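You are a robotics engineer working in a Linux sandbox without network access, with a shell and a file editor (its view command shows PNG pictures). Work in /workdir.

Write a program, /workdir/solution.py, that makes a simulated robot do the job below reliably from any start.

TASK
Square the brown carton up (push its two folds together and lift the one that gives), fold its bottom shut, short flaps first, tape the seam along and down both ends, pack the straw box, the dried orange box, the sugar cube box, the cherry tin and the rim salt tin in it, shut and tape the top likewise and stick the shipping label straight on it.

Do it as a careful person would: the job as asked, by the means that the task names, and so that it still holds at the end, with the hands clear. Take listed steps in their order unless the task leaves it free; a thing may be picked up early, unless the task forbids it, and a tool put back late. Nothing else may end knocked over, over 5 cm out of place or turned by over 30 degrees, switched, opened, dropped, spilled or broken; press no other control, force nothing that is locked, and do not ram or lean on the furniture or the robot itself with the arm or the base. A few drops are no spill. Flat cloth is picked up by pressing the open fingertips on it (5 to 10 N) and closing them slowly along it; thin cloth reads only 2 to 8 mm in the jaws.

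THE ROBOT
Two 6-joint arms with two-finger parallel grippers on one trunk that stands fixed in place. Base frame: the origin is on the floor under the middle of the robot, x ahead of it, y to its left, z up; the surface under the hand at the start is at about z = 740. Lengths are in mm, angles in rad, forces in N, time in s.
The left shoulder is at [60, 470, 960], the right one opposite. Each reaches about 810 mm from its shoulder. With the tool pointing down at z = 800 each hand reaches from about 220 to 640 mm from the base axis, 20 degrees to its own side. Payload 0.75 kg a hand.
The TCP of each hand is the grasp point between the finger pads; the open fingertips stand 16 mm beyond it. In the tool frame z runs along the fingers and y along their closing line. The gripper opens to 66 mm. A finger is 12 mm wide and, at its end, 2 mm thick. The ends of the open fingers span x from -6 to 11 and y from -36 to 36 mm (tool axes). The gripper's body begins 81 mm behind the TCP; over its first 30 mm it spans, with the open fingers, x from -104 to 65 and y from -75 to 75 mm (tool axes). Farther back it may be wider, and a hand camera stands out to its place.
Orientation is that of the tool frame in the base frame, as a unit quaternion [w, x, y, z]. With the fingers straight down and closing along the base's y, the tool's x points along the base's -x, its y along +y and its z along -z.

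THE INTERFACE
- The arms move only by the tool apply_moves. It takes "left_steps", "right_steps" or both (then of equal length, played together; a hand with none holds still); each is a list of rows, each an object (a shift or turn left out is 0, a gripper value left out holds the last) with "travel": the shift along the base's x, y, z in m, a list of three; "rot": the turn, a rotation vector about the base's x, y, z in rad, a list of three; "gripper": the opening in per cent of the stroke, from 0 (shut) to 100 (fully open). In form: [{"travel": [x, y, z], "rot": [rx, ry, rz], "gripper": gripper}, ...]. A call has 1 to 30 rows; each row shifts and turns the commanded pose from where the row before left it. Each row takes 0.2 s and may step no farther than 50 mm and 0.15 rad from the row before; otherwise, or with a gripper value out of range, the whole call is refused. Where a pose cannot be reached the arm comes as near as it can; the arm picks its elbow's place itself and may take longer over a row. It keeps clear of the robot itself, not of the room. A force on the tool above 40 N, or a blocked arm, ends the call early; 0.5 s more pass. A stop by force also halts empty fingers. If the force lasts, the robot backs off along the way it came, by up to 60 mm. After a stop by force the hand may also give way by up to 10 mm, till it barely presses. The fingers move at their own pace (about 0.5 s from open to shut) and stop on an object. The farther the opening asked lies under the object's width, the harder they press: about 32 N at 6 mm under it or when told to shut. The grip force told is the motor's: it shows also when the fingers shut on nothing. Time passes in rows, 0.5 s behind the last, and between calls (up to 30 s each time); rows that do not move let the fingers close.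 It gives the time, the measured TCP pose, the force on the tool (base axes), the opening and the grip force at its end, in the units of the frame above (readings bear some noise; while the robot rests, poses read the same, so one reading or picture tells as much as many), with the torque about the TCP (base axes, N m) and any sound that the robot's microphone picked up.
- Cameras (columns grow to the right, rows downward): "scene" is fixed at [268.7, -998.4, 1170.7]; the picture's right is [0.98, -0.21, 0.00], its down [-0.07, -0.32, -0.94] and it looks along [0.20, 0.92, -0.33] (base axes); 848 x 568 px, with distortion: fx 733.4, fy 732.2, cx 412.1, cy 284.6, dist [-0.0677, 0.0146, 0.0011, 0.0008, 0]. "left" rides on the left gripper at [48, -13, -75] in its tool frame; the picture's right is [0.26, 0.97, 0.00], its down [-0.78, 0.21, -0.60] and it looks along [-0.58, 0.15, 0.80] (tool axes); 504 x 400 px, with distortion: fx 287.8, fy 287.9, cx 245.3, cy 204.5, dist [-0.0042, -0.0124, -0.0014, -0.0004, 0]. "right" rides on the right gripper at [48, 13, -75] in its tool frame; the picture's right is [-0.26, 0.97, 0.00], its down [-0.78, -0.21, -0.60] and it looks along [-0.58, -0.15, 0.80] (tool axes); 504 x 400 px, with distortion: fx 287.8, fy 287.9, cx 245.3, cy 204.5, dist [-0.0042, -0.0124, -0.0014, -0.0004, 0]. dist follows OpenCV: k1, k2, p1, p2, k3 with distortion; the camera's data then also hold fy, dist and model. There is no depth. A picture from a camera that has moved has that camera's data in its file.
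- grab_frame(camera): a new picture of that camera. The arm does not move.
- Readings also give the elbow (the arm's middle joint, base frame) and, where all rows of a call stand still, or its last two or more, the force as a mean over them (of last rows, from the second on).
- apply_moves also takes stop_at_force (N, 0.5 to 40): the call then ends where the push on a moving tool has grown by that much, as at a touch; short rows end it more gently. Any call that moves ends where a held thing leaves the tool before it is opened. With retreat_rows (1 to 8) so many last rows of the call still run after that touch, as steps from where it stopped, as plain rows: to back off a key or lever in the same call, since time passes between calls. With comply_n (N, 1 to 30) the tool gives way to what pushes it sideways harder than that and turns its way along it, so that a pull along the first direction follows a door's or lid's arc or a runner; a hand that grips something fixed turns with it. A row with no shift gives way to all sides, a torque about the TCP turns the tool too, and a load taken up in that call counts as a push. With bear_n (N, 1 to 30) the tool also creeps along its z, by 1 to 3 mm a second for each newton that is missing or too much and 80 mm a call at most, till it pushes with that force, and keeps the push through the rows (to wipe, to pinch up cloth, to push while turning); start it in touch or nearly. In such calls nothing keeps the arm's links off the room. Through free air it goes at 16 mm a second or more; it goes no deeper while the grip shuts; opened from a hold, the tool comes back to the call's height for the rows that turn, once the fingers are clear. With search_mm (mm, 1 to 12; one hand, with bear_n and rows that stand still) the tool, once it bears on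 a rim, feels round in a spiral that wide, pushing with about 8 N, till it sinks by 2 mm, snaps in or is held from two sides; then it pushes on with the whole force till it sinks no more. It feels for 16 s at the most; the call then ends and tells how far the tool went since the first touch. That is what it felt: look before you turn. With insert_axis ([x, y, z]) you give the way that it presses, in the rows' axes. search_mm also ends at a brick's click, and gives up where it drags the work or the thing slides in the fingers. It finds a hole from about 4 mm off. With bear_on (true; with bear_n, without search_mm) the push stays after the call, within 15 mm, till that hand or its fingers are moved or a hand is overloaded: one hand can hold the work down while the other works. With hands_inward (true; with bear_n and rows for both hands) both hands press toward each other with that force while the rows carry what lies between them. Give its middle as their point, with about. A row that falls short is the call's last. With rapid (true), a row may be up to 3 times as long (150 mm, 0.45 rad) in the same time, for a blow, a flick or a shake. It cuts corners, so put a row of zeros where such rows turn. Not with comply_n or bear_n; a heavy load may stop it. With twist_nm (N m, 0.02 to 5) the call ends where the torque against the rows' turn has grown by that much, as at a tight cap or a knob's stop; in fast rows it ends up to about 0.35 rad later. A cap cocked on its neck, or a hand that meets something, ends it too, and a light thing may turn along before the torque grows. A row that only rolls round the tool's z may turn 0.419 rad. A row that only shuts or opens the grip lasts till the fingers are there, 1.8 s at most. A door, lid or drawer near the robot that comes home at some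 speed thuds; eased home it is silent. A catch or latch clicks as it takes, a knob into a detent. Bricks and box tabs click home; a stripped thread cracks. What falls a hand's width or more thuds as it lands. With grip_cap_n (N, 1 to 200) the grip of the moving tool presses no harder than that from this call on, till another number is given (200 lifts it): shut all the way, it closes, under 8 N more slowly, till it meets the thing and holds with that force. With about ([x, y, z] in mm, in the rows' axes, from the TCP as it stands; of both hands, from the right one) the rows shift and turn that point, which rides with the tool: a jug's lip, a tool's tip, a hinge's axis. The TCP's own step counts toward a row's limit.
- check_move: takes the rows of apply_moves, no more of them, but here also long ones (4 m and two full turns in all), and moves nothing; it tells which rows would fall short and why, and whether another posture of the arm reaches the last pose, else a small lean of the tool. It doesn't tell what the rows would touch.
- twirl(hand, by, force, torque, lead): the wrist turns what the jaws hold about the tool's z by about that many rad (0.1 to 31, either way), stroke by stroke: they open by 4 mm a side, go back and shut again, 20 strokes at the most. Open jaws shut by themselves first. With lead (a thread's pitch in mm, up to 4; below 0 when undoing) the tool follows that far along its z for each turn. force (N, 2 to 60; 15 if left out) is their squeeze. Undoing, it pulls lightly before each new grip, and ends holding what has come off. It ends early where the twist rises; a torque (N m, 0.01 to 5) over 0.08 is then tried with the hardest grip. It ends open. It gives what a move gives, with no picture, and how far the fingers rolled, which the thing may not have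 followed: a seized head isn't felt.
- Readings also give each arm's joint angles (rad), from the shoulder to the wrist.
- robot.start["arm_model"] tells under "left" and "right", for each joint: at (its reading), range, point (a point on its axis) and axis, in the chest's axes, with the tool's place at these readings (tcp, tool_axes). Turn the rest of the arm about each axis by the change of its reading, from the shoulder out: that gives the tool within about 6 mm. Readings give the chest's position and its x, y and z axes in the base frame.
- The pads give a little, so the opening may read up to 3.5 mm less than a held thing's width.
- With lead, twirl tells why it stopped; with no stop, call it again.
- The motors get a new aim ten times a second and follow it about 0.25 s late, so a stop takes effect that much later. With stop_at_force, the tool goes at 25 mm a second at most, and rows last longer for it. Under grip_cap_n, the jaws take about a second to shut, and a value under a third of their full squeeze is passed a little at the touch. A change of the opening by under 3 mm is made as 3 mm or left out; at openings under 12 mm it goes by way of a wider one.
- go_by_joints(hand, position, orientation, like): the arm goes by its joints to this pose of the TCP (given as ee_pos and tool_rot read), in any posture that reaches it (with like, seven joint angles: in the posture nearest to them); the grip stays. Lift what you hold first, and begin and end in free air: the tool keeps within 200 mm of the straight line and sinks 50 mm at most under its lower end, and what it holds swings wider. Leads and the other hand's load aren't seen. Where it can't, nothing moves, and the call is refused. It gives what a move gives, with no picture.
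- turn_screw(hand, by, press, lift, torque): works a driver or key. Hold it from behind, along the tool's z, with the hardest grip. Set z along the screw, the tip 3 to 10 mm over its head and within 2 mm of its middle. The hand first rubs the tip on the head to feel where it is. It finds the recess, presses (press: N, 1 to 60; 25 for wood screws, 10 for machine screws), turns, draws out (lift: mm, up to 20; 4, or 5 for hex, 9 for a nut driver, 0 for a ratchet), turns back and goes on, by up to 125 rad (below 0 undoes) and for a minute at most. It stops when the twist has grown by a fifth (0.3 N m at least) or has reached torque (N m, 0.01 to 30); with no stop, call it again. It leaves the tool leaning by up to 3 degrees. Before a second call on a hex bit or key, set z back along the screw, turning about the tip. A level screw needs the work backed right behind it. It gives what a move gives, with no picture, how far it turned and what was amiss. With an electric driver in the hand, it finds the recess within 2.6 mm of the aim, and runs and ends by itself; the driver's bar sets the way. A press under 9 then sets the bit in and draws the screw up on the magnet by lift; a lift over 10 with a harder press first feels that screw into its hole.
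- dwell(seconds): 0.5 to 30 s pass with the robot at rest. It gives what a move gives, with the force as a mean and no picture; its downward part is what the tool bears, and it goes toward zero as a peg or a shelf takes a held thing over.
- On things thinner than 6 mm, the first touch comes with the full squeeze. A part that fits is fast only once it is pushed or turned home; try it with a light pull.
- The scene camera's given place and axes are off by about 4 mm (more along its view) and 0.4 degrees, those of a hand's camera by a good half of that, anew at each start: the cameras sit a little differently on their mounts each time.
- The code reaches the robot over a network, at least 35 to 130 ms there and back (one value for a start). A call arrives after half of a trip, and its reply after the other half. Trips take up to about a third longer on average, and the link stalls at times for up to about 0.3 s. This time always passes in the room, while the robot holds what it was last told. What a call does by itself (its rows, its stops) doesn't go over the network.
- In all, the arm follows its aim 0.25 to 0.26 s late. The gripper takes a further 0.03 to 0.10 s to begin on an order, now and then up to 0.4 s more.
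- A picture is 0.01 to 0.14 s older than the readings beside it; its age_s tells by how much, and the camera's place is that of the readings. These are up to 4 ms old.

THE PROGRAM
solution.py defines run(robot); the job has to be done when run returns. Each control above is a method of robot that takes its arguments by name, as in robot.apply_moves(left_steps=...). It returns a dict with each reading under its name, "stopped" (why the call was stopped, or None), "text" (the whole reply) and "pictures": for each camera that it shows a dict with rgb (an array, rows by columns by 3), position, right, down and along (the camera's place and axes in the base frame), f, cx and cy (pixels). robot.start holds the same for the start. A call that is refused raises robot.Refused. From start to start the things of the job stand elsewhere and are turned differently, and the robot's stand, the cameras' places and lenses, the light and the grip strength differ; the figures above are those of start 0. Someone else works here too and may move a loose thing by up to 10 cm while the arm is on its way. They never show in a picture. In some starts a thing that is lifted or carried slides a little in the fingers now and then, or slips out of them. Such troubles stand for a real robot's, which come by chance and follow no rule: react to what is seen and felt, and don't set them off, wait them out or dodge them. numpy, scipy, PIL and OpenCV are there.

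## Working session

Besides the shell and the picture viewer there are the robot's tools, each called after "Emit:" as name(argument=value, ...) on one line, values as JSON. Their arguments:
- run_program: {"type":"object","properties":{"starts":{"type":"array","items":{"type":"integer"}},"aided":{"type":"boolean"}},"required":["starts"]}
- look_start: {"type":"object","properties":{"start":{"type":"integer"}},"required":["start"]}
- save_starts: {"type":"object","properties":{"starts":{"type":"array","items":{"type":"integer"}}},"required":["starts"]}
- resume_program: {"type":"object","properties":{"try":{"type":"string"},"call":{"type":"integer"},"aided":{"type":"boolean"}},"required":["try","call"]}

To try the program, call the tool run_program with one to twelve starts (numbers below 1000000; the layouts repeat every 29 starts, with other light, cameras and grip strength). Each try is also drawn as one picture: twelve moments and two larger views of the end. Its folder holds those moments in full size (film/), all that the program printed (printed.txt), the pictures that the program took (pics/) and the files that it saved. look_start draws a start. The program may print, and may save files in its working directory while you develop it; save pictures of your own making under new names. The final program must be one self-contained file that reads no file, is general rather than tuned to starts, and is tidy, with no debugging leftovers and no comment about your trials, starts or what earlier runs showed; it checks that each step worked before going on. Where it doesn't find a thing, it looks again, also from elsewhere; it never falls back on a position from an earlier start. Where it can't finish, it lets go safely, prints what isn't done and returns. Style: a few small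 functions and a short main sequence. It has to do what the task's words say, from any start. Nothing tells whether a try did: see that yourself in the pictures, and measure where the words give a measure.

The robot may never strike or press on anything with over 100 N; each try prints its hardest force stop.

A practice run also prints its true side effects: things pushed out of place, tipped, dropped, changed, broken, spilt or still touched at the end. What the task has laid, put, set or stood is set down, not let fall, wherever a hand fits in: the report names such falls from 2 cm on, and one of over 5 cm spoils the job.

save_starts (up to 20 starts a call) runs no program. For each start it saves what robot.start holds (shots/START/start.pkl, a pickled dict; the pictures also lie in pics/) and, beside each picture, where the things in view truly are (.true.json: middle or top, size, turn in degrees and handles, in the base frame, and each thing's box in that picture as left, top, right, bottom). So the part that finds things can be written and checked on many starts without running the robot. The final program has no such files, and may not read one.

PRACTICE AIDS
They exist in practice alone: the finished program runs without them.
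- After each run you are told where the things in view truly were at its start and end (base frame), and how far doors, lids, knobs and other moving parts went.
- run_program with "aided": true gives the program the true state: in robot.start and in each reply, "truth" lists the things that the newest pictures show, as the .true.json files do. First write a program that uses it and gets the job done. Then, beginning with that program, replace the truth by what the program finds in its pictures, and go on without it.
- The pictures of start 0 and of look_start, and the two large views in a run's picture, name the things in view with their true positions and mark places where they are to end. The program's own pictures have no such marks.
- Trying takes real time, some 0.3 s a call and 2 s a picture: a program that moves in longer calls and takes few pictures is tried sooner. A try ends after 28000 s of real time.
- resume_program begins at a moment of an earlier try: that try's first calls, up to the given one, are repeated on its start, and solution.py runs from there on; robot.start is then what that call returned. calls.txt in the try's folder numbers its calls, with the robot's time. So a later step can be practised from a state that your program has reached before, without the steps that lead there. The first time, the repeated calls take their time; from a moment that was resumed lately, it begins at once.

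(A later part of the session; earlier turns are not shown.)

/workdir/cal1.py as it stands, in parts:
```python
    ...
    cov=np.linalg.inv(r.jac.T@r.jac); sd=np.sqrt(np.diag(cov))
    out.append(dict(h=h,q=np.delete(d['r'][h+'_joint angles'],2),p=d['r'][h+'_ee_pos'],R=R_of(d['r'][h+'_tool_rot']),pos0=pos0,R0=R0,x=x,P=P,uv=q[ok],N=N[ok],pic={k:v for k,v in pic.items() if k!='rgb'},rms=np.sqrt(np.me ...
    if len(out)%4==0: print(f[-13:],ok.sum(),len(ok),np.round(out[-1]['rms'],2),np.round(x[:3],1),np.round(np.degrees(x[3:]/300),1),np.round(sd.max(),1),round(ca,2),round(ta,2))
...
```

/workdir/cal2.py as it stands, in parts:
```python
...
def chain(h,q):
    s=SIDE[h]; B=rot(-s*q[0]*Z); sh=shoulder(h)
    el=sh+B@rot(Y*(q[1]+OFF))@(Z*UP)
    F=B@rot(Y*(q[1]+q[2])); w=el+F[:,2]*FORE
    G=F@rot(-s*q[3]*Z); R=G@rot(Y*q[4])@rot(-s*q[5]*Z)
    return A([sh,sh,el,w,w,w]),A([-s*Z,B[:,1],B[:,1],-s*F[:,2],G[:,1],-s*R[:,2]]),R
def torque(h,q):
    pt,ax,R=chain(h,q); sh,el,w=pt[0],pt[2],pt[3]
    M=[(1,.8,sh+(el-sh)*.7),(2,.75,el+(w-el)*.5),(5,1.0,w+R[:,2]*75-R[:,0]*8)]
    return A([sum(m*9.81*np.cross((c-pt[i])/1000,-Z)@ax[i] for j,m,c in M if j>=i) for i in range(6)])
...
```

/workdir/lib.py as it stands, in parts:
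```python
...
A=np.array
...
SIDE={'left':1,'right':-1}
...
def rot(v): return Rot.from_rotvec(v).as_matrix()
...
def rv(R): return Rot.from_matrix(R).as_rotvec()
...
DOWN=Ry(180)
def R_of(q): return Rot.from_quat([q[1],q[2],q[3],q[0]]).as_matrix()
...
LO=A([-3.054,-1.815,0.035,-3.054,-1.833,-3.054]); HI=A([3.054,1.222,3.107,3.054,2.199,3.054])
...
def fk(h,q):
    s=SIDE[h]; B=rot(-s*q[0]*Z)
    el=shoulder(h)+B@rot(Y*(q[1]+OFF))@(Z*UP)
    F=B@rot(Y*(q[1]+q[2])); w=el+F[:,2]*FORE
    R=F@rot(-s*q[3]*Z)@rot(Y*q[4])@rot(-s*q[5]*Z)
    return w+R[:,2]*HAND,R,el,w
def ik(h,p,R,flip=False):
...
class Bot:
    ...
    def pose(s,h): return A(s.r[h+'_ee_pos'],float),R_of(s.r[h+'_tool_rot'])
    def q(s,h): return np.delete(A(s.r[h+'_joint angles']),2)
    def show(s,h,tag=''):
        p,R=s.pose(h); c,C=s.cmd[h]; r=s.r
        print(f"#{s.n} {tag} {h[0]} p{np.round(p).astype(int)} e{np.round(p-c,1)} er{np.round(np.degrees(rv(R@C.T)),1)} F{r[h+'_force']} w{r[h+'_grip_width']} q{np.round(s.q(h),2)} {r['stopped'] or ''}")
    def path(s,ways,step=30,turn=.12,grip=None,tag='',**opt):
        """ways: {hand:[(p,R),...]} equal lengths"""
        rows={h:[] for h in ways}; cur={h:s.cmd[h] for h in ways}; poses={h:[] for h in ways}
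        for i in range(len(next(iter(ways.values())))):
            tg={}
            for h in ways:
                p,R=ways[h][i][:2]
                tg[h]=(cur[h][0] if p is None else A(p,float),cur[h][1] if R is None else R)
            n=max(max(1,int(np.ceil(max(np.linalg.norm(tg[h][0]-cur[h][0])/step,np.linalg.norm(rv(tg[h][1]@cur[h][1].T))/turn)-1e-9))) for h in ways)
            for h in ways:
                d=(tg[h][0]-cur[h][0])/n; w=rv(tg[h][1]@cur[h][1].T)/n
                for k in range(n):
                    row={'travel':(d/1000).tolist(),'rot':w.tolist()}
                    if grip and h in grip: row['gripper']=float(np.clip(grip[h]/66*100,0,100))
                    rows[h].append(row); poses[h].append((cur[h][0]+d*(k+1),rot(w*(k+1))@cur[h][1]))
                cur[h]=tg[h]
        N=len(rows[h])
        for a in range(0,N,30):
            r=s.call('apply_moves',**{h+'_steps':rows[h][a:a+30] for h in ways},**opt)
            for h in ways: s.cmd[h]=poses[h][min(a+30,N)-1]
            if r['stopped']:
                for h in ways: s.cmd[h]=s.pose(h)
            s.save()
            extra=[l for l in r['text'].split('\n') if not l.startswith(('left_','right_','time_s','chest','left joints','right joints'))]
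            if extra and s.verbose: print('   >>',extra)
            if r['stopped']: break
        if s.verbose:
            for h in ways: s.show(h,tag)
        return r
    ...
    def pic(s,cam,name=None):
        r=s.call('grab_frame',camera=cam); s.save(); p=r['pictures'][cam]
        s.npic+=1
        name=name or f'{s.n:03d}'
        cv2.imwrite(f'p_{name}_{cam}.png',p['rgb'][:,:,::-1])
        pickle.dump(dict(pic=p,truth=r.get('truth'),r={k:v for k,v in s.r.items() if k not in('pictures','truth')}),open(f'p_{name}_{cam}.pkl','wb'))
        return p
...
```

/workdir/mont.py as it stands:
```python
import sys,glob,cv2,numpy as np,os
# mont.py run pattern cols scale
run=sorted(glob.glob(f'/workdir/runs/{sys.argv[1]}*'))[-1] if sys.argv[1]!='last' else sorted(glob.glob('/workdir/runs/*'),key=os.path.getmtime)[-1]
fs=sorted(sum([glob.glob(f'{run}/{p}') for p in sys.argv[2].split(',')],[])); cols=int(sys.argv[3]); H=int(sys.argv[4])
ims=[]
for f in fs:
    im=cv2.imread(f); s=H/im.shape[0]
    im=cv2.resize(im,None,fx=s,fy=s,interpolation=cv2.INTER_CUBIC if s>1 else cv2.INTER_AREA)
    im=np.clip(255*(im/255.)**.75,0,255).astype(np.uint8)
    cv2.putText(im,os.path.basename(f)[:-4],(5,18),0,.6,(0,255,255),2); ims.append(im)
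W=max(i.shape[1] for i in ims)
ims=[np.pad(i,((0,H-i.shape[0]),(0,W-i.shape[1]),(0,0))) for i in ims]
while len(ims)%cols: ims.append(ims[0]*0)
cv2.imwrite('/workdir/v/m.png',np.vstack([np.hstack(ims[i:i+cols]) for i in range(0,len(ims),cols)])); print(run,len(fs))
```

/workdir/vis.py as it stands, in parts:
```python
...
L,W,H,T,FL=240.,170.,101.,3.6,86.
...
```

```bash
cd /workdir; cat > cal3.py <<'E'
from cal2 import *
import glob
import matplotlib; matplotlib.use('Agg'); import matplotlib.pyplot as plt
fig,ax=plt.subplots(2,3,figsize=(13,7)); ax=ax.ravel()
for run in ['006_start0','006_start3']:
  st=pickle.load(open(f'runs/{run}/state.pkl','rb'))
  for h in SIDE:
    E=[];D=[];Tq=[];last=None
    for f in sorted(glob.glob(f'runs/{run}/p_*_{h}.pkl')):
        n=int(f.split('_')[-2]); d=pickle.load(open(f,'rb')); q=np.delete(d['r'][h+'_joint angles'],2)
        qc=ik(h,*st[n][h])
        if last is not None: E.append(np.degrees(qc-q)); D.append(qc-last); Tq.append(torque(h,q))
        last=qc
    E,D,Tq=A(E),A(D),A(Tq)
    for i in range(6):
        ax[i].scatter(Tq[:,i] if i in(1,2,4) else D[:,i],E[:,i],c=np.where(D[:,i]>0,'r','b'),s=12,marker='o' if h=='left' else 'x')
plt.tight_layout(); plt.savefig('v/a.png',dpi=85)
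E
python3 cal3.py || pip list 2>/dev/null
```

```text
Traceback (most recent call last):
  File "/workdir/cal3.py", line 3, in <module>
    import matplotlib; matplotlib.use('Agg'); import matplotlib.pyplot as plt
    ^^^^^^^^^^^^^^^^^
ModuleNotFoundError: No module named 'matplotlib'
```

View /workdir/v/a.png

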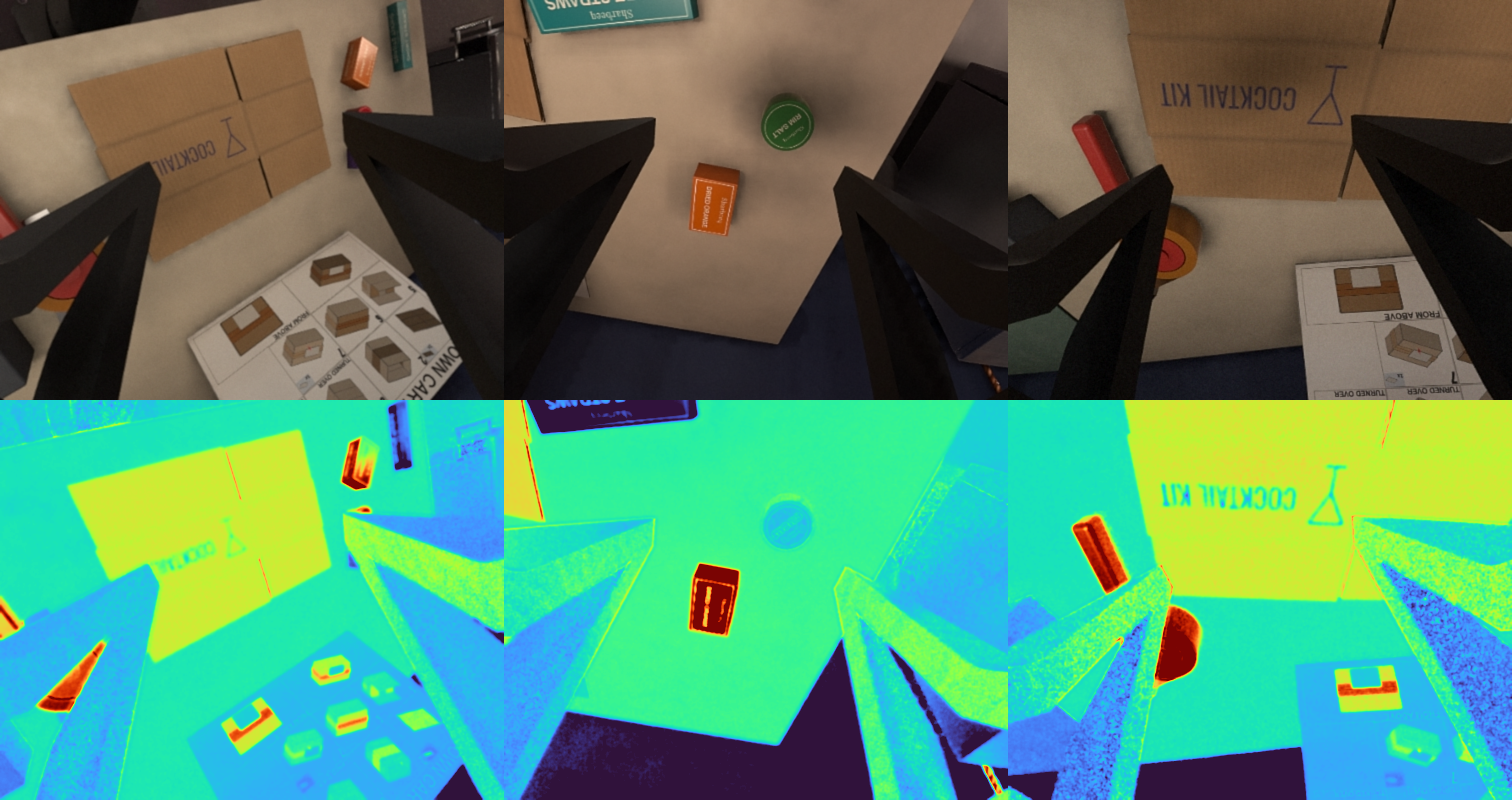

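```bash
cd /workdir; cat > cal3.py <<'E'
from cal2 import *
import glob
for run in ['006_start0','006_start3']:
  st=pickle.load(open(f'runs/{run}/state.pkl','rb'))
  for h in SIDE:
    E=[];D=[];Tq=[];last=None;PE=[]
    for f in sorted(glob.glob(f'runs/{run}/p_*_{h}.pkl')):
        n=int(f.split('_')[-2]); d=pickle.load(open(f,'rb')); q=np.delete(d['r'][h+'_joint angles'],2)
        qc=ik(h,*st[n][h])
        if last is not None: E.append(np.degrees(qc-q)); D.append(qc-last); Tq.append(torque(h,q)); PE.append(np.r_[d['r'][h+'_ee_pos']-st[n][h][0],np.degrees(rv(R_of(d['r'][h+'_tool_rot'])@st[n][h][1].T))])
        last=qc
    E,D,Tq=A(E),A(D),A(Tq); print(run,h,'pose err mean',np.mean(PE,0).round(1),'sd',np.std(PE,0).round(1))
    for i in range(6):
        M=np.c_[np.ones(len(E)),np.sign(D[:,i]),Tq[:,i],np.sign(D[:,i])*np.abs(Tq[:,i])]
        k=np.abs(D[:,i])>.03
        x=np.linalg.lstsq(M[k],E[k,i],rcond=1e-3)[0]; print('  ',i,x.round(2),'res',(M@x-E[:,i])[k].std().round(2),'raw',E[:,i].std().round(2),'tau',Tq[:,i].mean().round(1))
E
python3 cal3.py
```

```text
006_start0 left pose err mean [ 2.  -1.7 -3.2  0.8  1.   0.4] sd [2.7 2.3 6.9 1.1 1.2 0.6]
   0 [-0.09  0.19  0.    0.  ] res 0.41 raw 0.46 tau 0.0
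   1 [ 0.55  0.26 -0.29  0.18] res 0.95 raw 1.55 tau 6.7
   2 [-1.28 -0.24  0.66  0.19] res 1.55 raw 1.62 tau 4.0
   3 [ 0.57  1.4  -0.12 -2.36] res 1.42 raw 1.58 tau -0.2
   4 [-0.67  0.16 -3.07  0.97] res 1.44 raw 1.73 tau 0.1
   5 [-0.79 -0.97  3.68 14.39] res 1.36 raw 1.47 tau 0.0
006_start0 right pose err mean [-0.1 -1.4  1.6 -0.7  1.3 -0.4] sd [2.3 1.9 5.4 1.  1.1 0.6]
   0 [ 0.22 -0.    0.    0.  ] res 0.51 raw 0.51 tau 0.0
   1 [ 0.74  1.28 -0.24 -0.07] res 0.91 raw 1.21 tau 5.3
   2 [ 2.46 -3.72 -0.22  0.99] res 1.38 raw 1.42 tau 4.0
   3 [-0.02  1.58 -2.96 -3.14] res 2.7 raw 2.98 tau -0.2
   4 [-1.88 -0.52  1.79  6.87] res 1.42 raw 1.64 tau 0.1
   5 [ -0.63  -0.63 -13.09  14.68] res 3.02 raw 3.07 tau 0.0
006_start3 left pose err mean [-0.2  0.4 -3.9  1.   1.   0.3] sd [1.8 2.1 6.3 0.8 0.9 0.6]
   0 [-0.05  0.14  0.    0.  ] res 0.34 raw 0.36 tau 0.0
   1 [ 0.44  0.7  -0.18  0.07] res 0.51 raw 1.11 tau 6.3
   2 [-1.72 -0.59  0.55  0.27] res 0.62 raw 0.81 tau 4.0
   3 [ 1.85  3.    0.29 -5.87] res 1.94 raw 2.17 tau -0.3
   4 [-0.52  0.17 -0.38  2.71] res 0.72 raw 1.08 tau 0.0
   5 [-1.31 -0.66 19.25  8.29] res 1.92 raw 2.07 tau 0.0
006_start3 right pose err mean [ 0.8  1.2  1.9 -0.7  1.3 -0.5] sd [2.2 1.4 5.  1.1 1.2 0.6]
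   0 [-0.13  0.15  0.    0.  ] res 0.56 raw 0.57 tau 0.0
   1 [ 0.2   0.83 -0.17  0.03] res 0.89 raw 1.22 tau 5.5
   2 [-8.17  1.03  2.49 -0.2 ] res 1.04 raw 1.28 tau 4.0
   3 [ 1.96  4.11  2.1  -6.36] res 2.66 raw 3.21 tau -0.3
   4 [-1.07 -0.08 -4.31  1.86] res 1.55 raw 1.88 tau 0.0
   5 [-1.76 -0.63 -0.31  0.69] res 3.08 raw 3.1 tau 0.0
```

```bash
cd /workdir; cat > solution.py <<'E'
import sys; sys.path.insert(0,'/workdir')
from lib import *
def run(robot):
    b=Bot(robot); b.verbose=False
    rng=np.random.default_rng(2); log=[]
    def rec(): log.append({h:dict(cmd=b.cmd[h],q=b.q(h),pose=b.pose(h),F=b.r[h+'_force'],M=b.r[h+'_wrist_torque'],st=b.r['stopped'],t=b.r['time_s']) for h in SIDE})
    rec()
    for seg in range(24):
        tg={}
        for h in SIDE:
            while 1:
                p=A([rng.uniform(300,600),SIDE[h]*rng.uniform(150,500),rng.uniform(900,1100)])
                R=rot(rng.normal(0,.35,3)*[1,1,2])@DOWN; q=ik(h,p,R)
                if q is not None and q[2]>.5 and q[4]>.5 and (q>LO+.2).all() and (q<HI-.2).all(): break
            tg[h]=(p,R)
        c0=dict(b.cmd)
        for t in [.02,.04,.08,.3,.6,.9,.97,1]:
            b.path({h:[(c0[h][0]+(tg[h][0]-c0[h][0])*t,rot(rv(tg[h][1]@c0[h][1].T)*t)@c0[h][1])] for h in SIDE},step=20,turn=.06); rec()
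        if seg%3==0: b.path({h:[(None,None)]*5 for h in SIDE}); rec()
    pickle.dump(log,open('log.pkl','wb'))
E
cat > cal4.py <<'E'
from cal2 import *
import glob
def jac(h,q):
    pt,ax,R=chain(h,q); p=fk(h,q)[0]
    return np.vstack([np.cross(ax,(p-pt)/1000).T,ax.T])
if __name__=='__main__':
 for f in sorted(glob.glob('runs/007*/log.pkl')):
  log=pickle.load(open(f,'rb'))
  for h in SIDE:
    d=[e[h] for e in log]; Q=A([e['q'] for e in d]); TG=A([torque(h,q) for q in Q]); TF=A([jac(h,e['q']).T@np.r_[e['F'],e['M']] for e in d])
    def err(x): return np.degrees(A([ik(h,e['cmd'][0]+x[:3],e['cmd'][1]@rot(np.radians(x[3:]))) for e in d])-Q)
    def res(x,pr=False):
        E=err(x); o=[]
        for i in range(6):
            M=np.c_[TF[:,i],TG[:,i]]; c=np.linalg.lstsq(M,E[:,i],rcond=None)[0]; o.append(M@c-E[:,i])
            if pr:
                dq=np.r_[0,np.diff(Q[:,i])]; k=np.abs(dq)>.006
                M2=np.c_[np.sign(dq),np.sign(dq)*np.abs(TG[:,i]),TG[:,i]][k]; c2=np.linalg.lstsq(M2,E[k,i],rcond=None)[0]
                print('  ',i,'deg/Nm',c.round(2),'res',o[-1].std().round(2),'raw',E[:,i].std().round(2),'| fr,fr*load,grav',c2.round(3),'res',(M2@c2-E[k,i]).std().round(2))
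        return np.concatenate(o)
    x=least_squares(res,np.zeros(6),loss='soft_l1',f_scale=.2).x; print(f,h,x.round(2),[e['st'] for e in d if e['st']],d[0]['pose'][0]+x[:3],np.degrees(rv(d[0]['pose'][1]@rot(np.radians(x[3:]))@DOWN.T)).round(2)); res(x,True)
E
```

```text
(no output)
```

Emit:
run_program(starts=[5])

```text
start 5: the program ran to its end; ended at 247 s after 200 calls; force stops 0; side effects: none; picture: runs/007_start5/film.png
truly, at the start (base frame, mm): brown carton middle [356.0, 146.0, 742.0], turned -75.0 degrees; straw box middle [459.0, 477.0, 753.0], turned -103.0 degrees; brown carton inside top [313.0, 134.0, 828.0], turned -75.0 degrees; dried orange box middle [324.0, 513.0, 757.0], turned 129.0 degrees; sugar cube box middle [519.0, 285.0, 755.0], turned 87.0 degrees; cherry tin middle [316.0, 348.0, 760.0], turned -109.0 degrees; rim salt tin middle [555.0, 379.0, 754.0], turned 66.0 degrees; shipping label middle [615.0, -415.0, 815.0], turned -103.0 degrees; brown carton back bottom flap middle [311.0, -43.0, 752.0], turned to 0.0 degrees (shut 90.0, open 0.0); brown carton front bottom flap middle [265.0, 121.0, 742.0], turned to 0.0 degrees (shut 90.0, open 0.0); brown carton left bottom flap middle [260.0, 156.0, 749.0], turned to 0.0 degrees (shut 90.0, open 0.0); brown carton back wall middle [401.0, -18.0, 752.0], turned to 178.0 degrees (shut 90.0, open 0.0); brown carton right bottom flap middle [324.0, -75.0, 745.0], turned to -0.0 degrees (shut 90.0, open 0.0); brown carton left wall middle [346.0, 180.0, 749.0], turned to 2.0 degrees (shut 90.0, open 0.0); brown carton right wall middle [411.0, -52.0, 745.0], turned to 2.0 degrees (shut 90.0, open 0.0); brown carton back top flap middle [492.0, 7.0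, 752.0], turned to 0.0 degrees (shut 90.0, open 0.0)
truly, at the end (base frame, mm): brown carton middle [356.0, 146.0, 742.0], turned -75.0 degrees; straw box middle [459.0, 477.0, 753.0], turned -103.0 degrees; brown carton inside top [313.0, 134.0, 828.0], turned -75.0 degrees; dried orange box middle [324.0, 513.0, 757.0], turned 129.0 degrees; sugar cube box middle [519.0, 285.0, 755.0], turned 87.0 degrees; cherry tin middle [316.0, 348.0, 760.0], turned -109.0 degrees; rim salt tin middle [555.0, 379.0, 754.0], turned 66.0 degrees; shipping label middle [615.0, -415.0, 815.0], turned -103.0 degrees; label feeder middle [641.0, -421.0, 777.0], turned -103.0 degrees; brown carton left top flap middle [433.0, 204.0, 749.0], turned to 0.0 degrees (shut 90.0, open 0.0); red tape gun middle [493.0, -229.0, 769.0], turned -6.0 degrees; brown carton front top flap middle [446.0, 171.0, 742.0], turned to 0.0 degrees (shut 90.0, open 0.0); brown carton left wall middle [346.0, 180.0, 749.0], turned to 2.0 degrees (shut 90.0, open 0.0); leaflet middle [733.0, 153.0, 873.0], turned -89.0 degrees; brown carton left bottom flap middle [260.0, 156.0, 749.0], turned to 0.0 degrees (shut 90.0, open 0.0)
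truly, parts that move: brown carton back bottom flap turns from 90 (shut) to 0 (open) degrees: 0 at the start, 0 to 0 on the way, 0 at the end; brown carton front bottom flap turns from 90 (shut) to 0 (open) degrees: 0 at the start, 0 to 0 on the way, 0 at the end; brown carton left bottom flap turns from 90 (shut) to 0 (open) degrees: 0 at the start, 0 to 0 on the way, 0 at the end; brown carton back wall turns from 90 (shut) to 0 (open) degrees: 178 at the start, 178 to 178 on the way, 178 at the end; brown carton right bottom flap turns from 90 (shut) to 0 (open) degrees: -0 at the start, -0 to -0 on the way, -0 at the end; brown carton left wall turns from 90 (shut) to 0 (open) degrees: 2 at the start, 2 to 2 on the way, 2 at the end; brown carton right wall turns from 90 (shut) to 0 (open) degrees: 2 at the start, 2 to 2 on the way, 2 at the end; brown carton back top flap turns from 90 (shut) to 0 (open) degrees: 0 at the start, 0 to 0 on the way, 0 at the end
```

```bash
cd /workdir; python3 cal4.py
```

```text
runs/007_start5/log.pkl left [-12.08  -2.52  14.69   1.32   0.55  -0.18] [] [ 310.41897592  363.47690268 1008.08590114] [-1.09  1.01  0.19]
   0 deg/Nm [-0.01  0.  ] res 3.72 raw 3.72 | fr,fr*load,grav [0.602 0.    0.   ] res 3.34
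   1 deg/Nm [-1.36 -1.08] res 7.09 raw 7.41 | fr,fr*load,grav [ 0.01  0.24 -1.15] res 7.16
   2 deg/Nm [-0.02  1.31] res 10.29 raw 10.28 | fr,fr*load,grav [ 7.728 -2.092  1.131] res 9.6
   3 deg/Nm [ 0.91 -9.71] res 5.98 raw 6.14 | fr,fr*load,grav [ -0.336   0.914 -11.694] res 6.1
   4 deg/Nm [ 0.89 12.68] res 9.85 raw 10.21 | fr,fr*load,grav [  3.694 -11.597   6.977] res 10.25
   5 deg/Nm [-19.25  44.96] res 8.25 raw 8.42 | fr,fr*load,grav [ -1.431 101.908  72.118] res 7.15
runs/007_start5/log.pkl right [-26.58  -4.86   3.39  -1.42   5.98  -6.68] [] [260.02039907  33.13823811 953.89086256] [0.64 6.38 6.75]
   0 deg/Nm [0.26 0.  ] res 7.94 raw 7.93 | fr,fr*load,grav [0.08 0.   0.  ] res 7.62
   1 deg/Nm [ 0.82 -0.57] res 5.75 raw 5.92 | fr,fr*load,grav [-3.751  0.48  -0.45 ] res 4.98
   2 deg/Nm [1.15 0.88] res 11.53 raw 11.95 | fr,fr*load,grav [-58.235  14.151   0.84 ] res 8.31
   3 deg/Nm [ 0.08 31.72] res 11.31 raw 12.61 | fr,fr*load,grav [ 2.732 -5.299 29.307] res 9.09
   4 deg/Nm [-1.37 23.62] res 9.24 raw 11.0 | fr,fr*load,grav [  1.409 -20.215  23.448] res 7.28
   5 deg/Nm [-211.17 -406.3 ] res 95.27 raw 96.42 | fr,fr*load,grav [  12.731 -695.668 1168.909] res 68.03
```

```bash
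cd /workdir; head -c 600 runs/007_start5/printed.txt; python3 - <<'E'
from cal4 import *
log=pickle.load(open('runs/007_start5/log.pkl','rb'))
for i in list(range(0,24))+list(range(24,200,12)):
    e=log[i]['left']; f=log[i]['right']
    print(i,e['t'],*[np.r_[g['pose'][0]-g['cmd'][0],np.degrees(rv(g['pose'][1]@g['cmd'][1].T))].round(1) for g in(e,f)])
E
```

```text
0 0.0 [0. 0. 0. 0. 0. 0.] [0. 0. 0. 0. 0. 0.]
1 0.9 [-1.6  1.2 -0.5  0.3 -0.3 -0.2] [-0.3  0.1 -6.5 -0.6  0.3 -0.1]
2 1.6 [-2.   0.6 -0.8 -0.1 -0.4 -0.2] [ -0.2  -0.  -14.5  -1.3   0.4  -0.1]
3 2.6 [-1.5 -0.1 -0.2  0.3 -0.5 -0.3] [ -1.5  -0.1 -12.9  -1.4   0.3   0.1]
4 4.2 [-1.9  0.6  0.2  0.5 -0.5 -0.1] [ -0.5   1.9 -10.8  -1.1   0.3  -0.1]
5 6.1 [-0.7  1.  -0.3  0.8 -0.1  0.1] [ 1.   1.8 -7.2 -0.7  0.3 -0.2]
6 8.1 [-0.6  0.1  3.2  0.9 -0.4 -0.1] [ 1.2  2.5 -4.8 -0.3  0.3 -0.1]
7 9.1 [-0.1 -0.   3.6  0.9 -0.8  0.1] [ 0.9  2.8 -3.2 -0.3  0.3 -0.1]
8 9.8 [ 0.7 -0.1  3.   1.1 -0.3 -0.1] [ 0.8  3.  -3.1 -0.2  0.4 -0.3]
9 11.4 [ 0.9 -0.6  1.8  0.9 -0.1  0.2] [ 0.7  2.6 -3.  -0.2  0.5 -0.3]
10 12.2 [-0.5 -0.5 -0.2  0.7  0.4  0.7] [ 0.   1.5 -4.  -0.5  1.  -0.4]
11 12.9 [-0.9 -0.3 -0.3  0.7  0.5  0.8] [-0.   1.8 -3.2 -0.4  0.9 -0.4]
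12 13.9 [-1.  -0.1 -1.2  0.4  0.4  0.9] [-0.6  1.8 -3.5 -0.7  1.2 -0.4]
13 15.7 [-0.5  0.3 -0.9  0.4  0.1  0.8] [-0.   1.9 -3.1 -0.3  1.2 -0.4]
14 17.9 [-0.5  1.2  0.  -0.   0.1  0.8] [-0.   2.3 -4.  -0.3  1.5 -0.2]
15 20.0 [ 0.3  0.4  1.1 -0.3  0.6  0.6] [ 0.2  1.3 -4.   0.1  2.1 -0.1]
16 21.0 [ 1.2  0.  -3.8 -0.2  1.1  0.7] [ 0.2  2.4 -4.5 -0.   1.7 -0.4]
17 21.8 [ 1.2 -0.2 -5.3 -0.1  1.3  0.4] [ 0.   1.9 -3.5  0.1  1.9 -0.2]
18 22.5 [ 1.2 -0.6 -9.1  0.1  1.6 -0.2] [ 0.2  1.9 -3.6 -0.   2.   0.1]
19 23.3 [ 1.2 -1.4 -8.4  0.3  2.   0. ] [ 0.8  1.2 -3.6  0.1  2.  -0.4]
20 24.1 [ 2.  -0.8 -8.8  0.1  1.7  0.2] [ 0.4  1.5 -3.  -0.1  2.1 -0.1]
21 25.6 [ 1.4 -0.5 -7.4  0.   1.5  0.2] [ 1.5  1.9  1.1  0.5  1.4 -0. ]
22 27.4 [ 2.   0.4 -6.  -0.5  1.7 -0.2] [ 2.7  2.6  1.9  1.1  1.4 -0.2]
23 29.1 [ 2.5  2.   2.2 -0.1  0.  -0. ] [ 3.9  1.8  3.2  1.4  1.2 -0.2]
24 30.1 [ 1.6  1.1  3.5 -0.   0.   0.2] [ 3.7  2.1  2.2  1.4  1.7 -0.3]
36 47.4 [ 4.5  1.2 -5.7  1.4  1.2  0.2] [ 2.1  2.6 -8.8  0.8  3.5  0.5]
48 65.4 [ 1.4 -1.  -7.7  1.5  1.   0.6] [-2.3 -0.8 10.1  0.9  1.6 -0.7]
60 79.0 [ 1.4  1.1 -2.5 -0.3  0.1 -0.1] [-2.1 -0.3  9.8  1.5  1.2  0.6]
72 95.8 [ -2.    5.7 -11.6   1.2   1.1   0.4] [-4.3 -0.5  7.6  1.   0.4  0.4]
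84 113.1 [-1.7  1.4 -1.1  0.7 -0.4 -0.3] [ 1.9  3.7 -0.2  1.4  1.6  0.8]
96 126.4 [ -0.5   0.6 -10.2   1.5   1.3   0.3] [-4.6  2.  10.5  1.4  0.   0.5]
108 142.0 [-0.2  1.  -3.8 -0.6  0.  -0.2] [-0.5 -0.1  8.1  1.4  0.7 -0.5]
120 155.1 [  3.2  -1.1 -12.1   1.    1.2  -0.1] [-1.5  0.8  4.6  1.3  1.1  1.4]
132 172.7 [-2.8  2.7 -3.7  0.7 -0.2  0.2] [-2.7 -0.6  9.6 -0.2  2.   1.1]
144 188.1 [ 48.  -37.8 -39.1  -3.6   2.2  13.6] [-16.9  22.7  30.2 -12.6  19.9 -76.7]
156 198.7 [ 20.6  31.3 -79.6  19.1  15.1  16.7] [  -6.6  110.3   75.1   -1.5   -8.6 -152.4]
168 209.1 [ 30.5 -65.2  -3.6   5.3  22.2  11. ] [-81.2 -26.9 -47.1  17.9 -11.5 144.6]
180 223.2 [ 30.8 -67.2   1.7  10.4  14.5  16.3] [-81.5 -29.9 -54.   54.7  12.4 134.6]
192 236.3 [-62.3 -62.7  44.5   7.4  15.7   2.3] [-83.3 -36.  -19.6  64.8 -99.8  96.6]
```

```bash
cd /workdir; sed -i "s/  log=pickle.load(open(f,'rb'))/  log=pickle.load(open(f,'rb'))[:134]/" cal4.py; python3 cal4.py;  python3 - <<'E'
from cal4 import *
log=pickle.load(open('runs/007_start5/log.pkl','rb'))
for i in range(136,144):
    e=log[i]['left']; f=log[i]['right']
    print(i,e['t'],*[np.r_[g['pose'][0]-g['cmd'][0],g['q']].round(1) for g in(e,f)])
E
```

```text
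runs/007_start5/log.pkl left [ 0.81  0.8   3.94  0.13 -0.87  0.01] [] [323.30752804 366.80451004 997.34318397] [ 0.1  -0.41 -0.01]
   0 deg/Nm [-0.12  0.  ] res 0.2 raw 0.21 | fr,fr*load,grav [0.178 0.    0.   ] res 0.14
   1 deg/Nm [ 0.25 -0.2 ] res 0.93 raw 0.92 | fr,fr*load,grav [ 0.087  0.152 -0.202] res 0.31
   2 deg/Nm [-0.18 -0.05] res 0.34 raw 0.64 | fr,fr*load,grav [ 0.627 -0.014 -0.056] res 0.31
   3 deg/Nm [ 0.25 -0.58] res 0.27 raw 0.3 | fr,fr*load,grav [ 0.144  0.485 -0.465] res 0.18
   4 deg/Nm [0.12 0.02] res 0.35 raw 0.42 | fr,fr*load,grav [0.34  0.17  0.089] res 0.27
   5 deg/Nm [-1.77 -3.08] res 0.31 raw 0.32 | fr,fr*load,grav [ 0.197 -1.086 -2.783] res 0.26
runs/007_start5/log.pkl right [-0.4   1.48 14.95 -1.63 -0.58 -0.09] [] [286.20000729  39.47741038 965.4473054 ] [ 0.83 -0.23  0.2 ]
   0 deg/Nm [-0.04  0.  ] res 0.19 raw 0.19 | fr,fr*load,grav [0.155 0.    0.   ] res 0.13
   1 deg/Nm [ 0.42 -0.23] res 0.88 raw 0.98 | fr,fr*load,grav [ 0.299  0.102 -0.194] res 0.28
   2 deg/Nm [-0.15 -0.05] res 0.24 raw 0.47 | fr,fr*load,grav [ 0.973 -0.136 -0.059] res 0.22
   3 deg/Nm [-0.14 -1.05] res 0.32 raw 0.4 | fr,fr*load,grav [ 0.234 -0.049 -0.964] res 0.27
   4 deg/Nm [ 0.04 -0.76] res 0.33 raw 0.35 | fr,fr*load,grav [ 0.237  0.195 -0.49 ] res 0.22
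   5 deg/Nm [-0.86 -3.76] res 0.34 raw 0.35 | fr,fr*load,grav [ 0.277 -0.997 -3.445] res 0.23
136 176.8 [ -0.7   2.5 -13.8   0.4   0.8   1.    0.2   1.6   0.6] [-2.7  0.1  9.9  0.2 -0.1  1.9  0.6  1.4 -1.7]
137 177.8 [ -2.3   3.1 -21.6   0.4   0.7   1.    0.2   1.6   0.6] [-2.5 -0.2  9.3  0.2 -0.1  1.9  0.6  1.4 -1.9]
138 180.5 [ -0.5   3.2 -18.4   0.4   0.6   1.2   0.1   1.6   0.4] [-2.3 -0.9 10.6  0.2  0.   1.8  0.6  1.6 -2.5]
139 183.5 [  9.   -4.5 -19.1   0.4   0.4   1.4   0.    1.6   0.3] [-6.   3.1 13.5  0.2  0.1  1.7  0.4  1.7 -3.1]
140 184.2 [ 50.6 -37.6 -42.4   0.4   0.4   1.4  -0.    1.6   0.3] [-14.1  13.5  24.2   0.2   0.1   1.7   0.4   1.7  -3.1]
141 185.6 [ 50.8 -38.5 -40.9   0.4   0.4   1.5  -0.    1.6   0.3] [-15.4  18.1  27.5   0.2   0.1   1.7   0.4   1.7  -3.1]
142 186.6 [ 51.  -38.1 -41.8   0.4   0.4   1.5  -0.    1.6   0.2] [-16.3  21.   29.7   0.2   0.1   1.7   0.4   1.7  -3.1]
143 187.4 [ 47.7 -37.1 -42.7   0.4   0.4   1.5  -0.    1.6   0.2] [-16.4  21.6  30.7   0.3   0.1   1.7   0.4   1.7  -3.1]
```

```bash
cd /workdir
cat > core.py <<'E'
import cv2
import numpy as np
from scipy.ndimage import map_coordinates
from scipy.optimize import least_squares
from scipy.spatial.transform import Rotation

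X, Y, Z = np.eye(3)
TABLE = 740.0


class Failed(Exception):
    """A step that could not be done."""


# ---------------------------------------------------------------- geometry

def vec(*values):
    return np.array(values, float)


def unit(v):
    return np.asarray(v, float) / np.linalg.norm(v)


def rot(vector):
    return cv2.Rodrigues(np.asarray(vector, float))[0]


def turn(axis, degrees):
    return rot(unit(axis) * np.radians(degrees))


def rotvec(matrix):
    return Rotation.from_matrix(matrix).as_rotvec()


def cos(degrees):
    return np.cos(np.radians(degrees))


def sin(degrees):
    return np.sin(np.radians(degrees))


def pose(position=(0, 0, 0), axes=np.eye(3)):
    m = np.eye(4)
    m[:3, :3], m[:3, 3] = axes, position
    return m


def inverse(m):
    return pose(-m[:3, :3].T @ m[:3, 3], m[:3, :3].T)


def apply(m, points):
    return np.asarray(points, float) @ m[:3, :3].T + m[:3, 3]


def shifted(m, by):
    return pose(m[:3, 3] + by, m[:3, :3])


def axes_from(z, x=None, y=None):
    """Axes with the given z and with x (or y) as near as may be to the one given."""
    z = unit(z)
    y = unit(np.cross(z, x)) if x is not None else unit(y - z * (z @ y))
    return np.column_stack([np.cross(y, z), y, z])


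def between(a, b, t):
    return pose(a[:3, 3] + (b[:3, 3] - a[:3, 3]) * t, rot(rotvec(b[:3, :3] @ a[:3, :3].T) * t) @ a[:3, :3])


def gap(a, b):
    """Distance (mm) and angle (rad) between two poses."""
    return np.linalg.norm(a[:3, 3] - b[:3, 3]), np.linalg.norm(rotvec(b[:3, :3] @ a[:3, :3].T))


# ---------------------------------------------------------------- the arms

UPPER_ARM, FOREARM, HAND, CRANK = 305.94, 300.0, 199.7, 0.1974
LOW = vec(-3.054, -1.815, 0.035, -3.054, -1.833, -3.054)
HIGH = vec(3.054, 1.222, 3.107, 3.054, 2.199, 3.054)
STROKE = 66.0


class Arm:
    """Kinematics of one arm, the errors of its readings and what it was last told."""

    def __init__(self, name, side):
        self.name, self.side = name, side
        self.shoulder = vec(60, 470 * side, 960)
        self.camera = pose((48, -13 * side, -75), axes_from((-0.577, 0.154 * side, 0.802), x=(0.257 * side, 0.966, 0)))
        self.offset = np.zeros(6)       # true joint angles less the read ones
        self.mount = np.zeros(6)        # the camera's true place on the hand less the given one
        self.trim = np.zeros(6)         # learned part of how far the joints trail
        self.slack = np.zeros(6)        # which way each joint last moved, -1 to 1
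        self.read = self.q = self.aim = None

    def chain(self, q):
        """Tool pose, and a point on and the direction of each joint's axis."""
        base = rot(-self.side * q[0] * Z)
        elbow = self.shoulder + base @ rot(Y * (q[1] + CRANK)) @ Z * UPPER_ARM
        fore = base @ rot(Y * (q[1] + q[2]))
        wrist = elbow + fore[:, 2] * FOREARM
        rolled = fore @ rot(-self.side * q[3] * Z)
        tool = rolled @ rot(Y * q[4]) @ rot(-self.side * q[5] * Z)
        points = np.array([self.shoulder, self.shoulder, elbow, wrist, wrist, wrist])
        axes = np.array([-self.side * Z, base[:, 1], base[:, 1],
                         -self.side * fore[:, 2], rolled[:, 1], -self.side * tool[:, 2]])
        return pose(wrist + tool[:, 2] * HAND, tool), points, axes

    def forward(self, q):
        return self.chain(q)[0]

    def solutions(self, tool, margin=0.08):
        """The elbow-up joint angles that give this tool pose, within the joints' ranges."""
        w = tool[:3, 3] - tool[:3, 2] * HAND - self.shoulder
        d = np.linalg.norm(w)
        if not 120 < d < UPPER_ARM + FOREARM - 3:
            return []
        heading, slope = np.arctan2(w[1], w[0]), np.arctan2(np.hypot(w[0], w[1]), w[2])
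        upper = slope - np.arccos((UPPER_ARM ** 2 + d * d - FOREARM ** 2) / (2 * UPPER_ARM * d)) - CRANK
        fore = slope + np.arccos((FOREARM ** 2 + d * d - UPPER_ARM ** 2) / (2 * FOREARM * d))
        m = (rot(heading * Z) @ rot(fore * Y)).T @ tool[:3, :3]
        found = []
        for s in (1, -1):
            q = vec(-self.side * heading, upper, fore - upper, -self.side * np.arctan2(s * m[1, 2], s * m[0, 2]),
                    s * np.arccos(np.clip(m[2, 2], -1, 1)), -self.side * np.arctan2(s * m[2, 1], -s * m[2, 0]))
            if (q > LOW + margin).all() and (q < HIGH - margin).all():
                found.append(q)
        return found

    def solve(self, tool, near):
        found = self.solutions(tool)
        if not found:
            raise Failed(f"the {self.name} arm cannot reach {np.round(tool[:3, 3])}")
        return min(found, key=lambda q: np.abs(q - near).sum())

    def weight_torques(self, q):
        """Torque (N m) of the arm's own weight about the shoulder and the elbow."""
        tool, (shoulder, _, elbow, wrist, _, _), axes = self.chain(q)
        ahead = np.cross(axes[1], Z) * 9.81e-3
        hand, fore = wrist + tool[:3, 2] * 75, (elbow + wrist) / 2
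        return (ahead @ (0.56 * (elbow - shoulder) + 0.75 * (fore - shoulder) + hand - shoulder),
                ahead @ (0.75 * (fore - elbow) + hand - elbow))

    def true_joints(self, read, offset=None):
        bend = vec(0, np.radians(0.025) * (self.weight_torques(read)[0] - 6), 0, 0, 0, 0)
        return read + (self.offset if offset is None else offset) + bend

    def aim_for(self, q, slack):
        """The pose to command so that, after sag and friction, the joints truly stand at q."""
        shoulder, elbow = self.weight_torques(q)
        sag = vec(0, -0.2 * shoulder, -0.055 * elbow, 0, 0, 0)
        friction = vec(0.17, 0.2 + 0.12 * abs(shoulder), 0.5, 0.2, 0.3, 0.25)
        return self.forward(2 * q - self.true_joints(q) + np.radians(sag + friction * slack) + self.trim)

    @property
    def goal(self):
        """Where the tool is meant to be."""
        return self.forward(self.q)

    @property
    def tool(self):
        """Where the tool truly is."""
        return self.forward(self.true_joints(self.read))


class Rig:
    """Both arms and the cameras, in true coordinates."""

    def __init__(self, robot):
        self.robot = robot
        self.left, self.right = self.arms = Arm("left", 1), Arm("right", -1)
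        self.take(robot.start)
        for arm in self.arms:
            self.resync(arm)

    def take(self, reply):
        self.reply = reply
        for arm in self.arms:
            arm.read = np.delete(reply[arm.name + "_joint angles"], 2).astype(float)
        return reply

    def call(self, control, **arguments):
        return self.take(getattr(self.robot, control)(**arguments))

    def resync(self, arm):
        arm.q, arm.slack, arm.trim = arm.true_joints(arm.read), np.zeros(6), np.zeros(6)
        arm.aim = arm.aim_for(arm.q, arm.slack)

    def width(self, arm):
        return self.reply[arm.name + "_grip_width"]

    def force(self, arm):
        return np.array(self.reply[arm.name + "_force"], float)

    def play(self, tracks, grips=None, **options):
        """Run through lists of joint angles, one row each. True unless the robot stopped it."""
        count = max(len(track) for track in tracks.values())
        for first in range(0, count, 30):
            steps = {}
            for arm, track in tracks.items():
                rows = steps[arm.name + "_steps"] = []
                for i in range(first, min(first + 30, count)):
                    q = track[min(i, len(track) - 1)]
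                    arm.slack = np.clip(arm.slack + (q - arm.q) / 0.004, -1, 1)
                    aim = arm.aim_for(q, arm.slack)
                    distance, angle = gap(arm.aim, aim)
                    aim = between(arm.aim, aim, min(1, 49.5 / max(distance, 1), 0.149 / max(angle, 0.01)))
                    rows.append({"travel": ((aim[:3, 3] - arm.aim[:3, 3]) / 1000).tolist(),
                                 "rot": rotvec(aim[:3, :3] @ arm.aim[:3, :3].T).tolist()})
                    if grips and arm in grips:
                        rows[-1]["gripper"] = float(np.clip(100 * grips[arm] / STROKE, 0, 100))
                    arm.q, arm.aim = q, aim
            if self.call("apply_moves", **steps, **options)["stopped"]:
                for arm in tracks:
                    self.resync(arm)
                return False
        return True

    def move(self, ways, speed=120, grips=None, **options):
        """Move the tools in straight lines through their lists of poses, in step with each other."""
        tracks = {arm: [arm.q] for arm in ways}
        for poses in zip(*ways.values()):
            starts = [arm.forward(tracks[arm][-1]) for arm in ways]
            longest = max(max(d, 330 * a) for d, a in map(gap, starts, poses))
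            count = max(1, int(np.ceil(longest / (0.2 * speed))))
            for arm, start, end in zip(ways, starts, poses):
                for i in range(count):
                    tracks[arm].append(arm.solve(between(start, end, (i + 1) / count), tracks[arm][-1]))
        return self.play({arm: track[1:] for arm, track in tracks.items()}, grips, **options)

    def go(self, arm, *poses, grip=None, **options):
        return self.move({arm: poses}, grips=None if grip is None else {arm: grip}, **options)

    def swing(self, targets, grips=None, speed=190):
        """Move to the given joint angles through joint space."""
        tracks = {}
        for arm, q in targets.items():
            fine = [arm.forward(arm.q + (q - arm.q) * t) for t in np.linspace(0, 1, 13)]
            longest = 12 * max(max(d, 330 * a) for d, a in map(gap, fine, fine[1:]))
            count = int(max(longest, 200 * np.abs(q - arm.q).max()) / (0.2 * speed)) + 1
            tracks[arm] = [arm.q + (q - arm.q) * (i + 1) / count for i in range(count)]
        return self.play(tracks, grips)

    def grip(self, arm, width, **options):
        return self.play({arm: [arm.q]}, {arm: width}, **options)

    def settle(self, *arms, within=1.2):
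        """In free air, take out what the joints still trail."""
        for _ in range(3):
            late = [arm for arm in arms if gap(arm.tool, arm.goal)[0] > within]
            if not late:
                return
            for arm in late:
                arm.trim = arm.trim + 0.8 * (arm.q - arm.true_joints(arm.read))
            self.play({arm: [arm.q] for arm in late})
E
cat > dev.py <<'E'
import pickle,sys,os
from core import *
np.set_printoptions(suppress=True,linewidth=200,precision=2)
class DevRig(Rig):
    n=0; verbose=True
    def __init__(s,robot):
        s.truth={}; s.mem={}; s.states={}; super().__init__(robot)
    def take(s,r):
        s.seen=[]
        for t in r.get('truth') or []: s.truth[t['name']]=t; s.seen.append(t['name'])
        return super().take(r)
    def call(s,control,**k):
        r=super().call(control,**k); s.n+=1
        extra=[l for l in r['text'].split('\n') if not l.startswith(('left_','right_','time_s','chest','left joints','right joints','pictures','truth'))]
        if extra: print(f'  #{s.n} >>',extra)
        return r
    def show(s,tag='',*arms):
        for a in arms or s.arms:
            t,g=a.tool,a.goal
            print(f"#{s.n} {tag} {a.name[0]} p{np.round(t[:3,3]).astype(int)} e{np.round(t[:3,3]-g[:3,3],1)} er{np.round(np.degrees(rotvec(t[:3,:3]@g[:3,:3].T)),1)} F{np.round(s.force(a)).astype(int)} w{s.width(a)} q{np.round(a.read,1)}")
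    def snap(s,cam='scene',tag=''):
        cam=getattr(cam,'name',cam)
        r=s.call('grab_frame',camera=cam); p=r['pictures'][cam]; name=f'p_{s.n:03d}{tag}_{cam}'
        cv2.imwrite(name+'.png',p['rgb'][:,:,::-1])
        pickle.dump(dict(pic=p,truth=r.get('truth'),r={k:v for k,v in r.items() if k not in('pictures','truth')},arms=s.arms),open(name+'.pkl','wb'))
        return p
    def angles(s,tag=''):
        t=s.truth; c=t.get('brown carton',{}); i=t.get('brown carton inside',{})
        short=lambda k:''.join(w[0] if w not in('back','bottom') else {'back':'k','bottom':'B'}[w] for w in k.split()[2:]).replace('tf','T').replace('Bf','B')
        print(f'#{s.n} {tag}','front' ,c.get('centre') if 'brown carton' in s.seen else None,c.get('yaw'),c.get('tilt'),'in',i.get('top'),i.get('yaw'),' '.join(f"{short(k)}={t[k]['now']:.0f}" for k in sorted(s.seen) if 'now' in t[k] and 'carton' in k))
    def mark(s,name):
        d={k:v for k,v in s.__dict__.items() if k not in('robot','reply','states')}
        s.states[name]=pickle.dumps(d); pickle.dump(s.states,open('marks.pkl','wb')); print(f'== mark {name} at call {s.n}')
    @classmethod
    def resume(cls,robot,run,name):
        s=cls.__new__(cls); s.states=pickle.load(open(f'/workdir/runs/{run}/marks.pkl','rb'))
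        s.__dict__.update(pickle.loads(s.states[name])); s.robot=robot; s.take(robot.start); pickle.dump(s.states,open('marks.pkl','wb')); return s
DOWN=turn(Y,180)
def cal0(rig):
    rig.left.offset=np.radians([0.53,-0.1,0.1,-0.14,-2.0,0.3]); rig.left.mount=vec(3.8,1.4,-3.6,*np.radians([.19,-.43,0]))
    rig.right.offset=np.radians([1.48,0.0,-0.02,-3.08,-1.0,1.97]); rig.right.mount=vec(-1.9,-.2,2.5,*np.radians([-.25,-.15,0]))
    for a in rig.arms: rig.resync(a)
def viewpose(arm,eye,at,down):
    return pose(eye,axes_from(np.array(at,float)-eye,y=np.array(down,float)))@inverse(arm.camera)
E
cat > solution.py <<'E'
import sys; sys.path.insert(0,'/workdir')
from dev import *
def run(robot):
    g=DevRig(robot); cal0(g); L,R=g.arms
    g.go(R,pose((350,-250,1000),DOWN)); g.show('go',R)
    g.go(R,pose((450,-250,900),DOWN)); g.show('go',R)
    a=R.aim; x,y,z,w=Rotation.from_matrix(a[:3,:3]).as_quat()
    r=g.call('go_by_joints',hand='right',position=a[:3,3].tolist(),orientation=[w,x,y,z]); g.show('gbj',R); print(r['time_s'],a[:3,3],r['right_ee_pos'])
    g.go(R,pose((500,-250,900),DOWN)); g.show('go',R); print(R.aim[:3,3],g.reply['right_ee_pos'])
    g.settle(R); g.show('settle',R)
    g.go(R,pose((500,-150,1000),DOWN)); g.show('go',R)
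    g.settle(R); g.show('settle',R)
    # view the left hand
    g.go(L,pose((400,150,950),DOWN)); g.settle(L); g.show('L',L)
    g.swing({R:R.solve(viewpose(R,vec(400,-130,1010),(400,150,1010),-Z)@pose(),R.q)}) if 0 else None
    v=viewpose(R,vec(400,-170,1020),(400,150,1020),Z); print(v,R.solutions(v))
    g.swing({R:R.solve(v,R.q)}); g.show('view',R); g.snap(R)
    g.go(L,pose((400,150,950),turn(Z,-90)@DOWN)); g.settle(L); g.snap(R)
    g.grip(L,0); g.snap(R)
    g.go(L,pose((400,150,950),DOWN)); g.snap(R); g.snap(L)
    # table touch
    g.go(L,pose((480,200,900),DOWN),pose((480,200,775),DOWN)); g.settle(L); g.show('above',L)
    for z in range(765,735,-3):
        g.go(L,pose((480,200,z),DOWN)); g.show(f'z{z}',L)
    g.go(L,pose((480,200,800),DOWN)); g.show('up',L)
E
```

```text
(no output)
```

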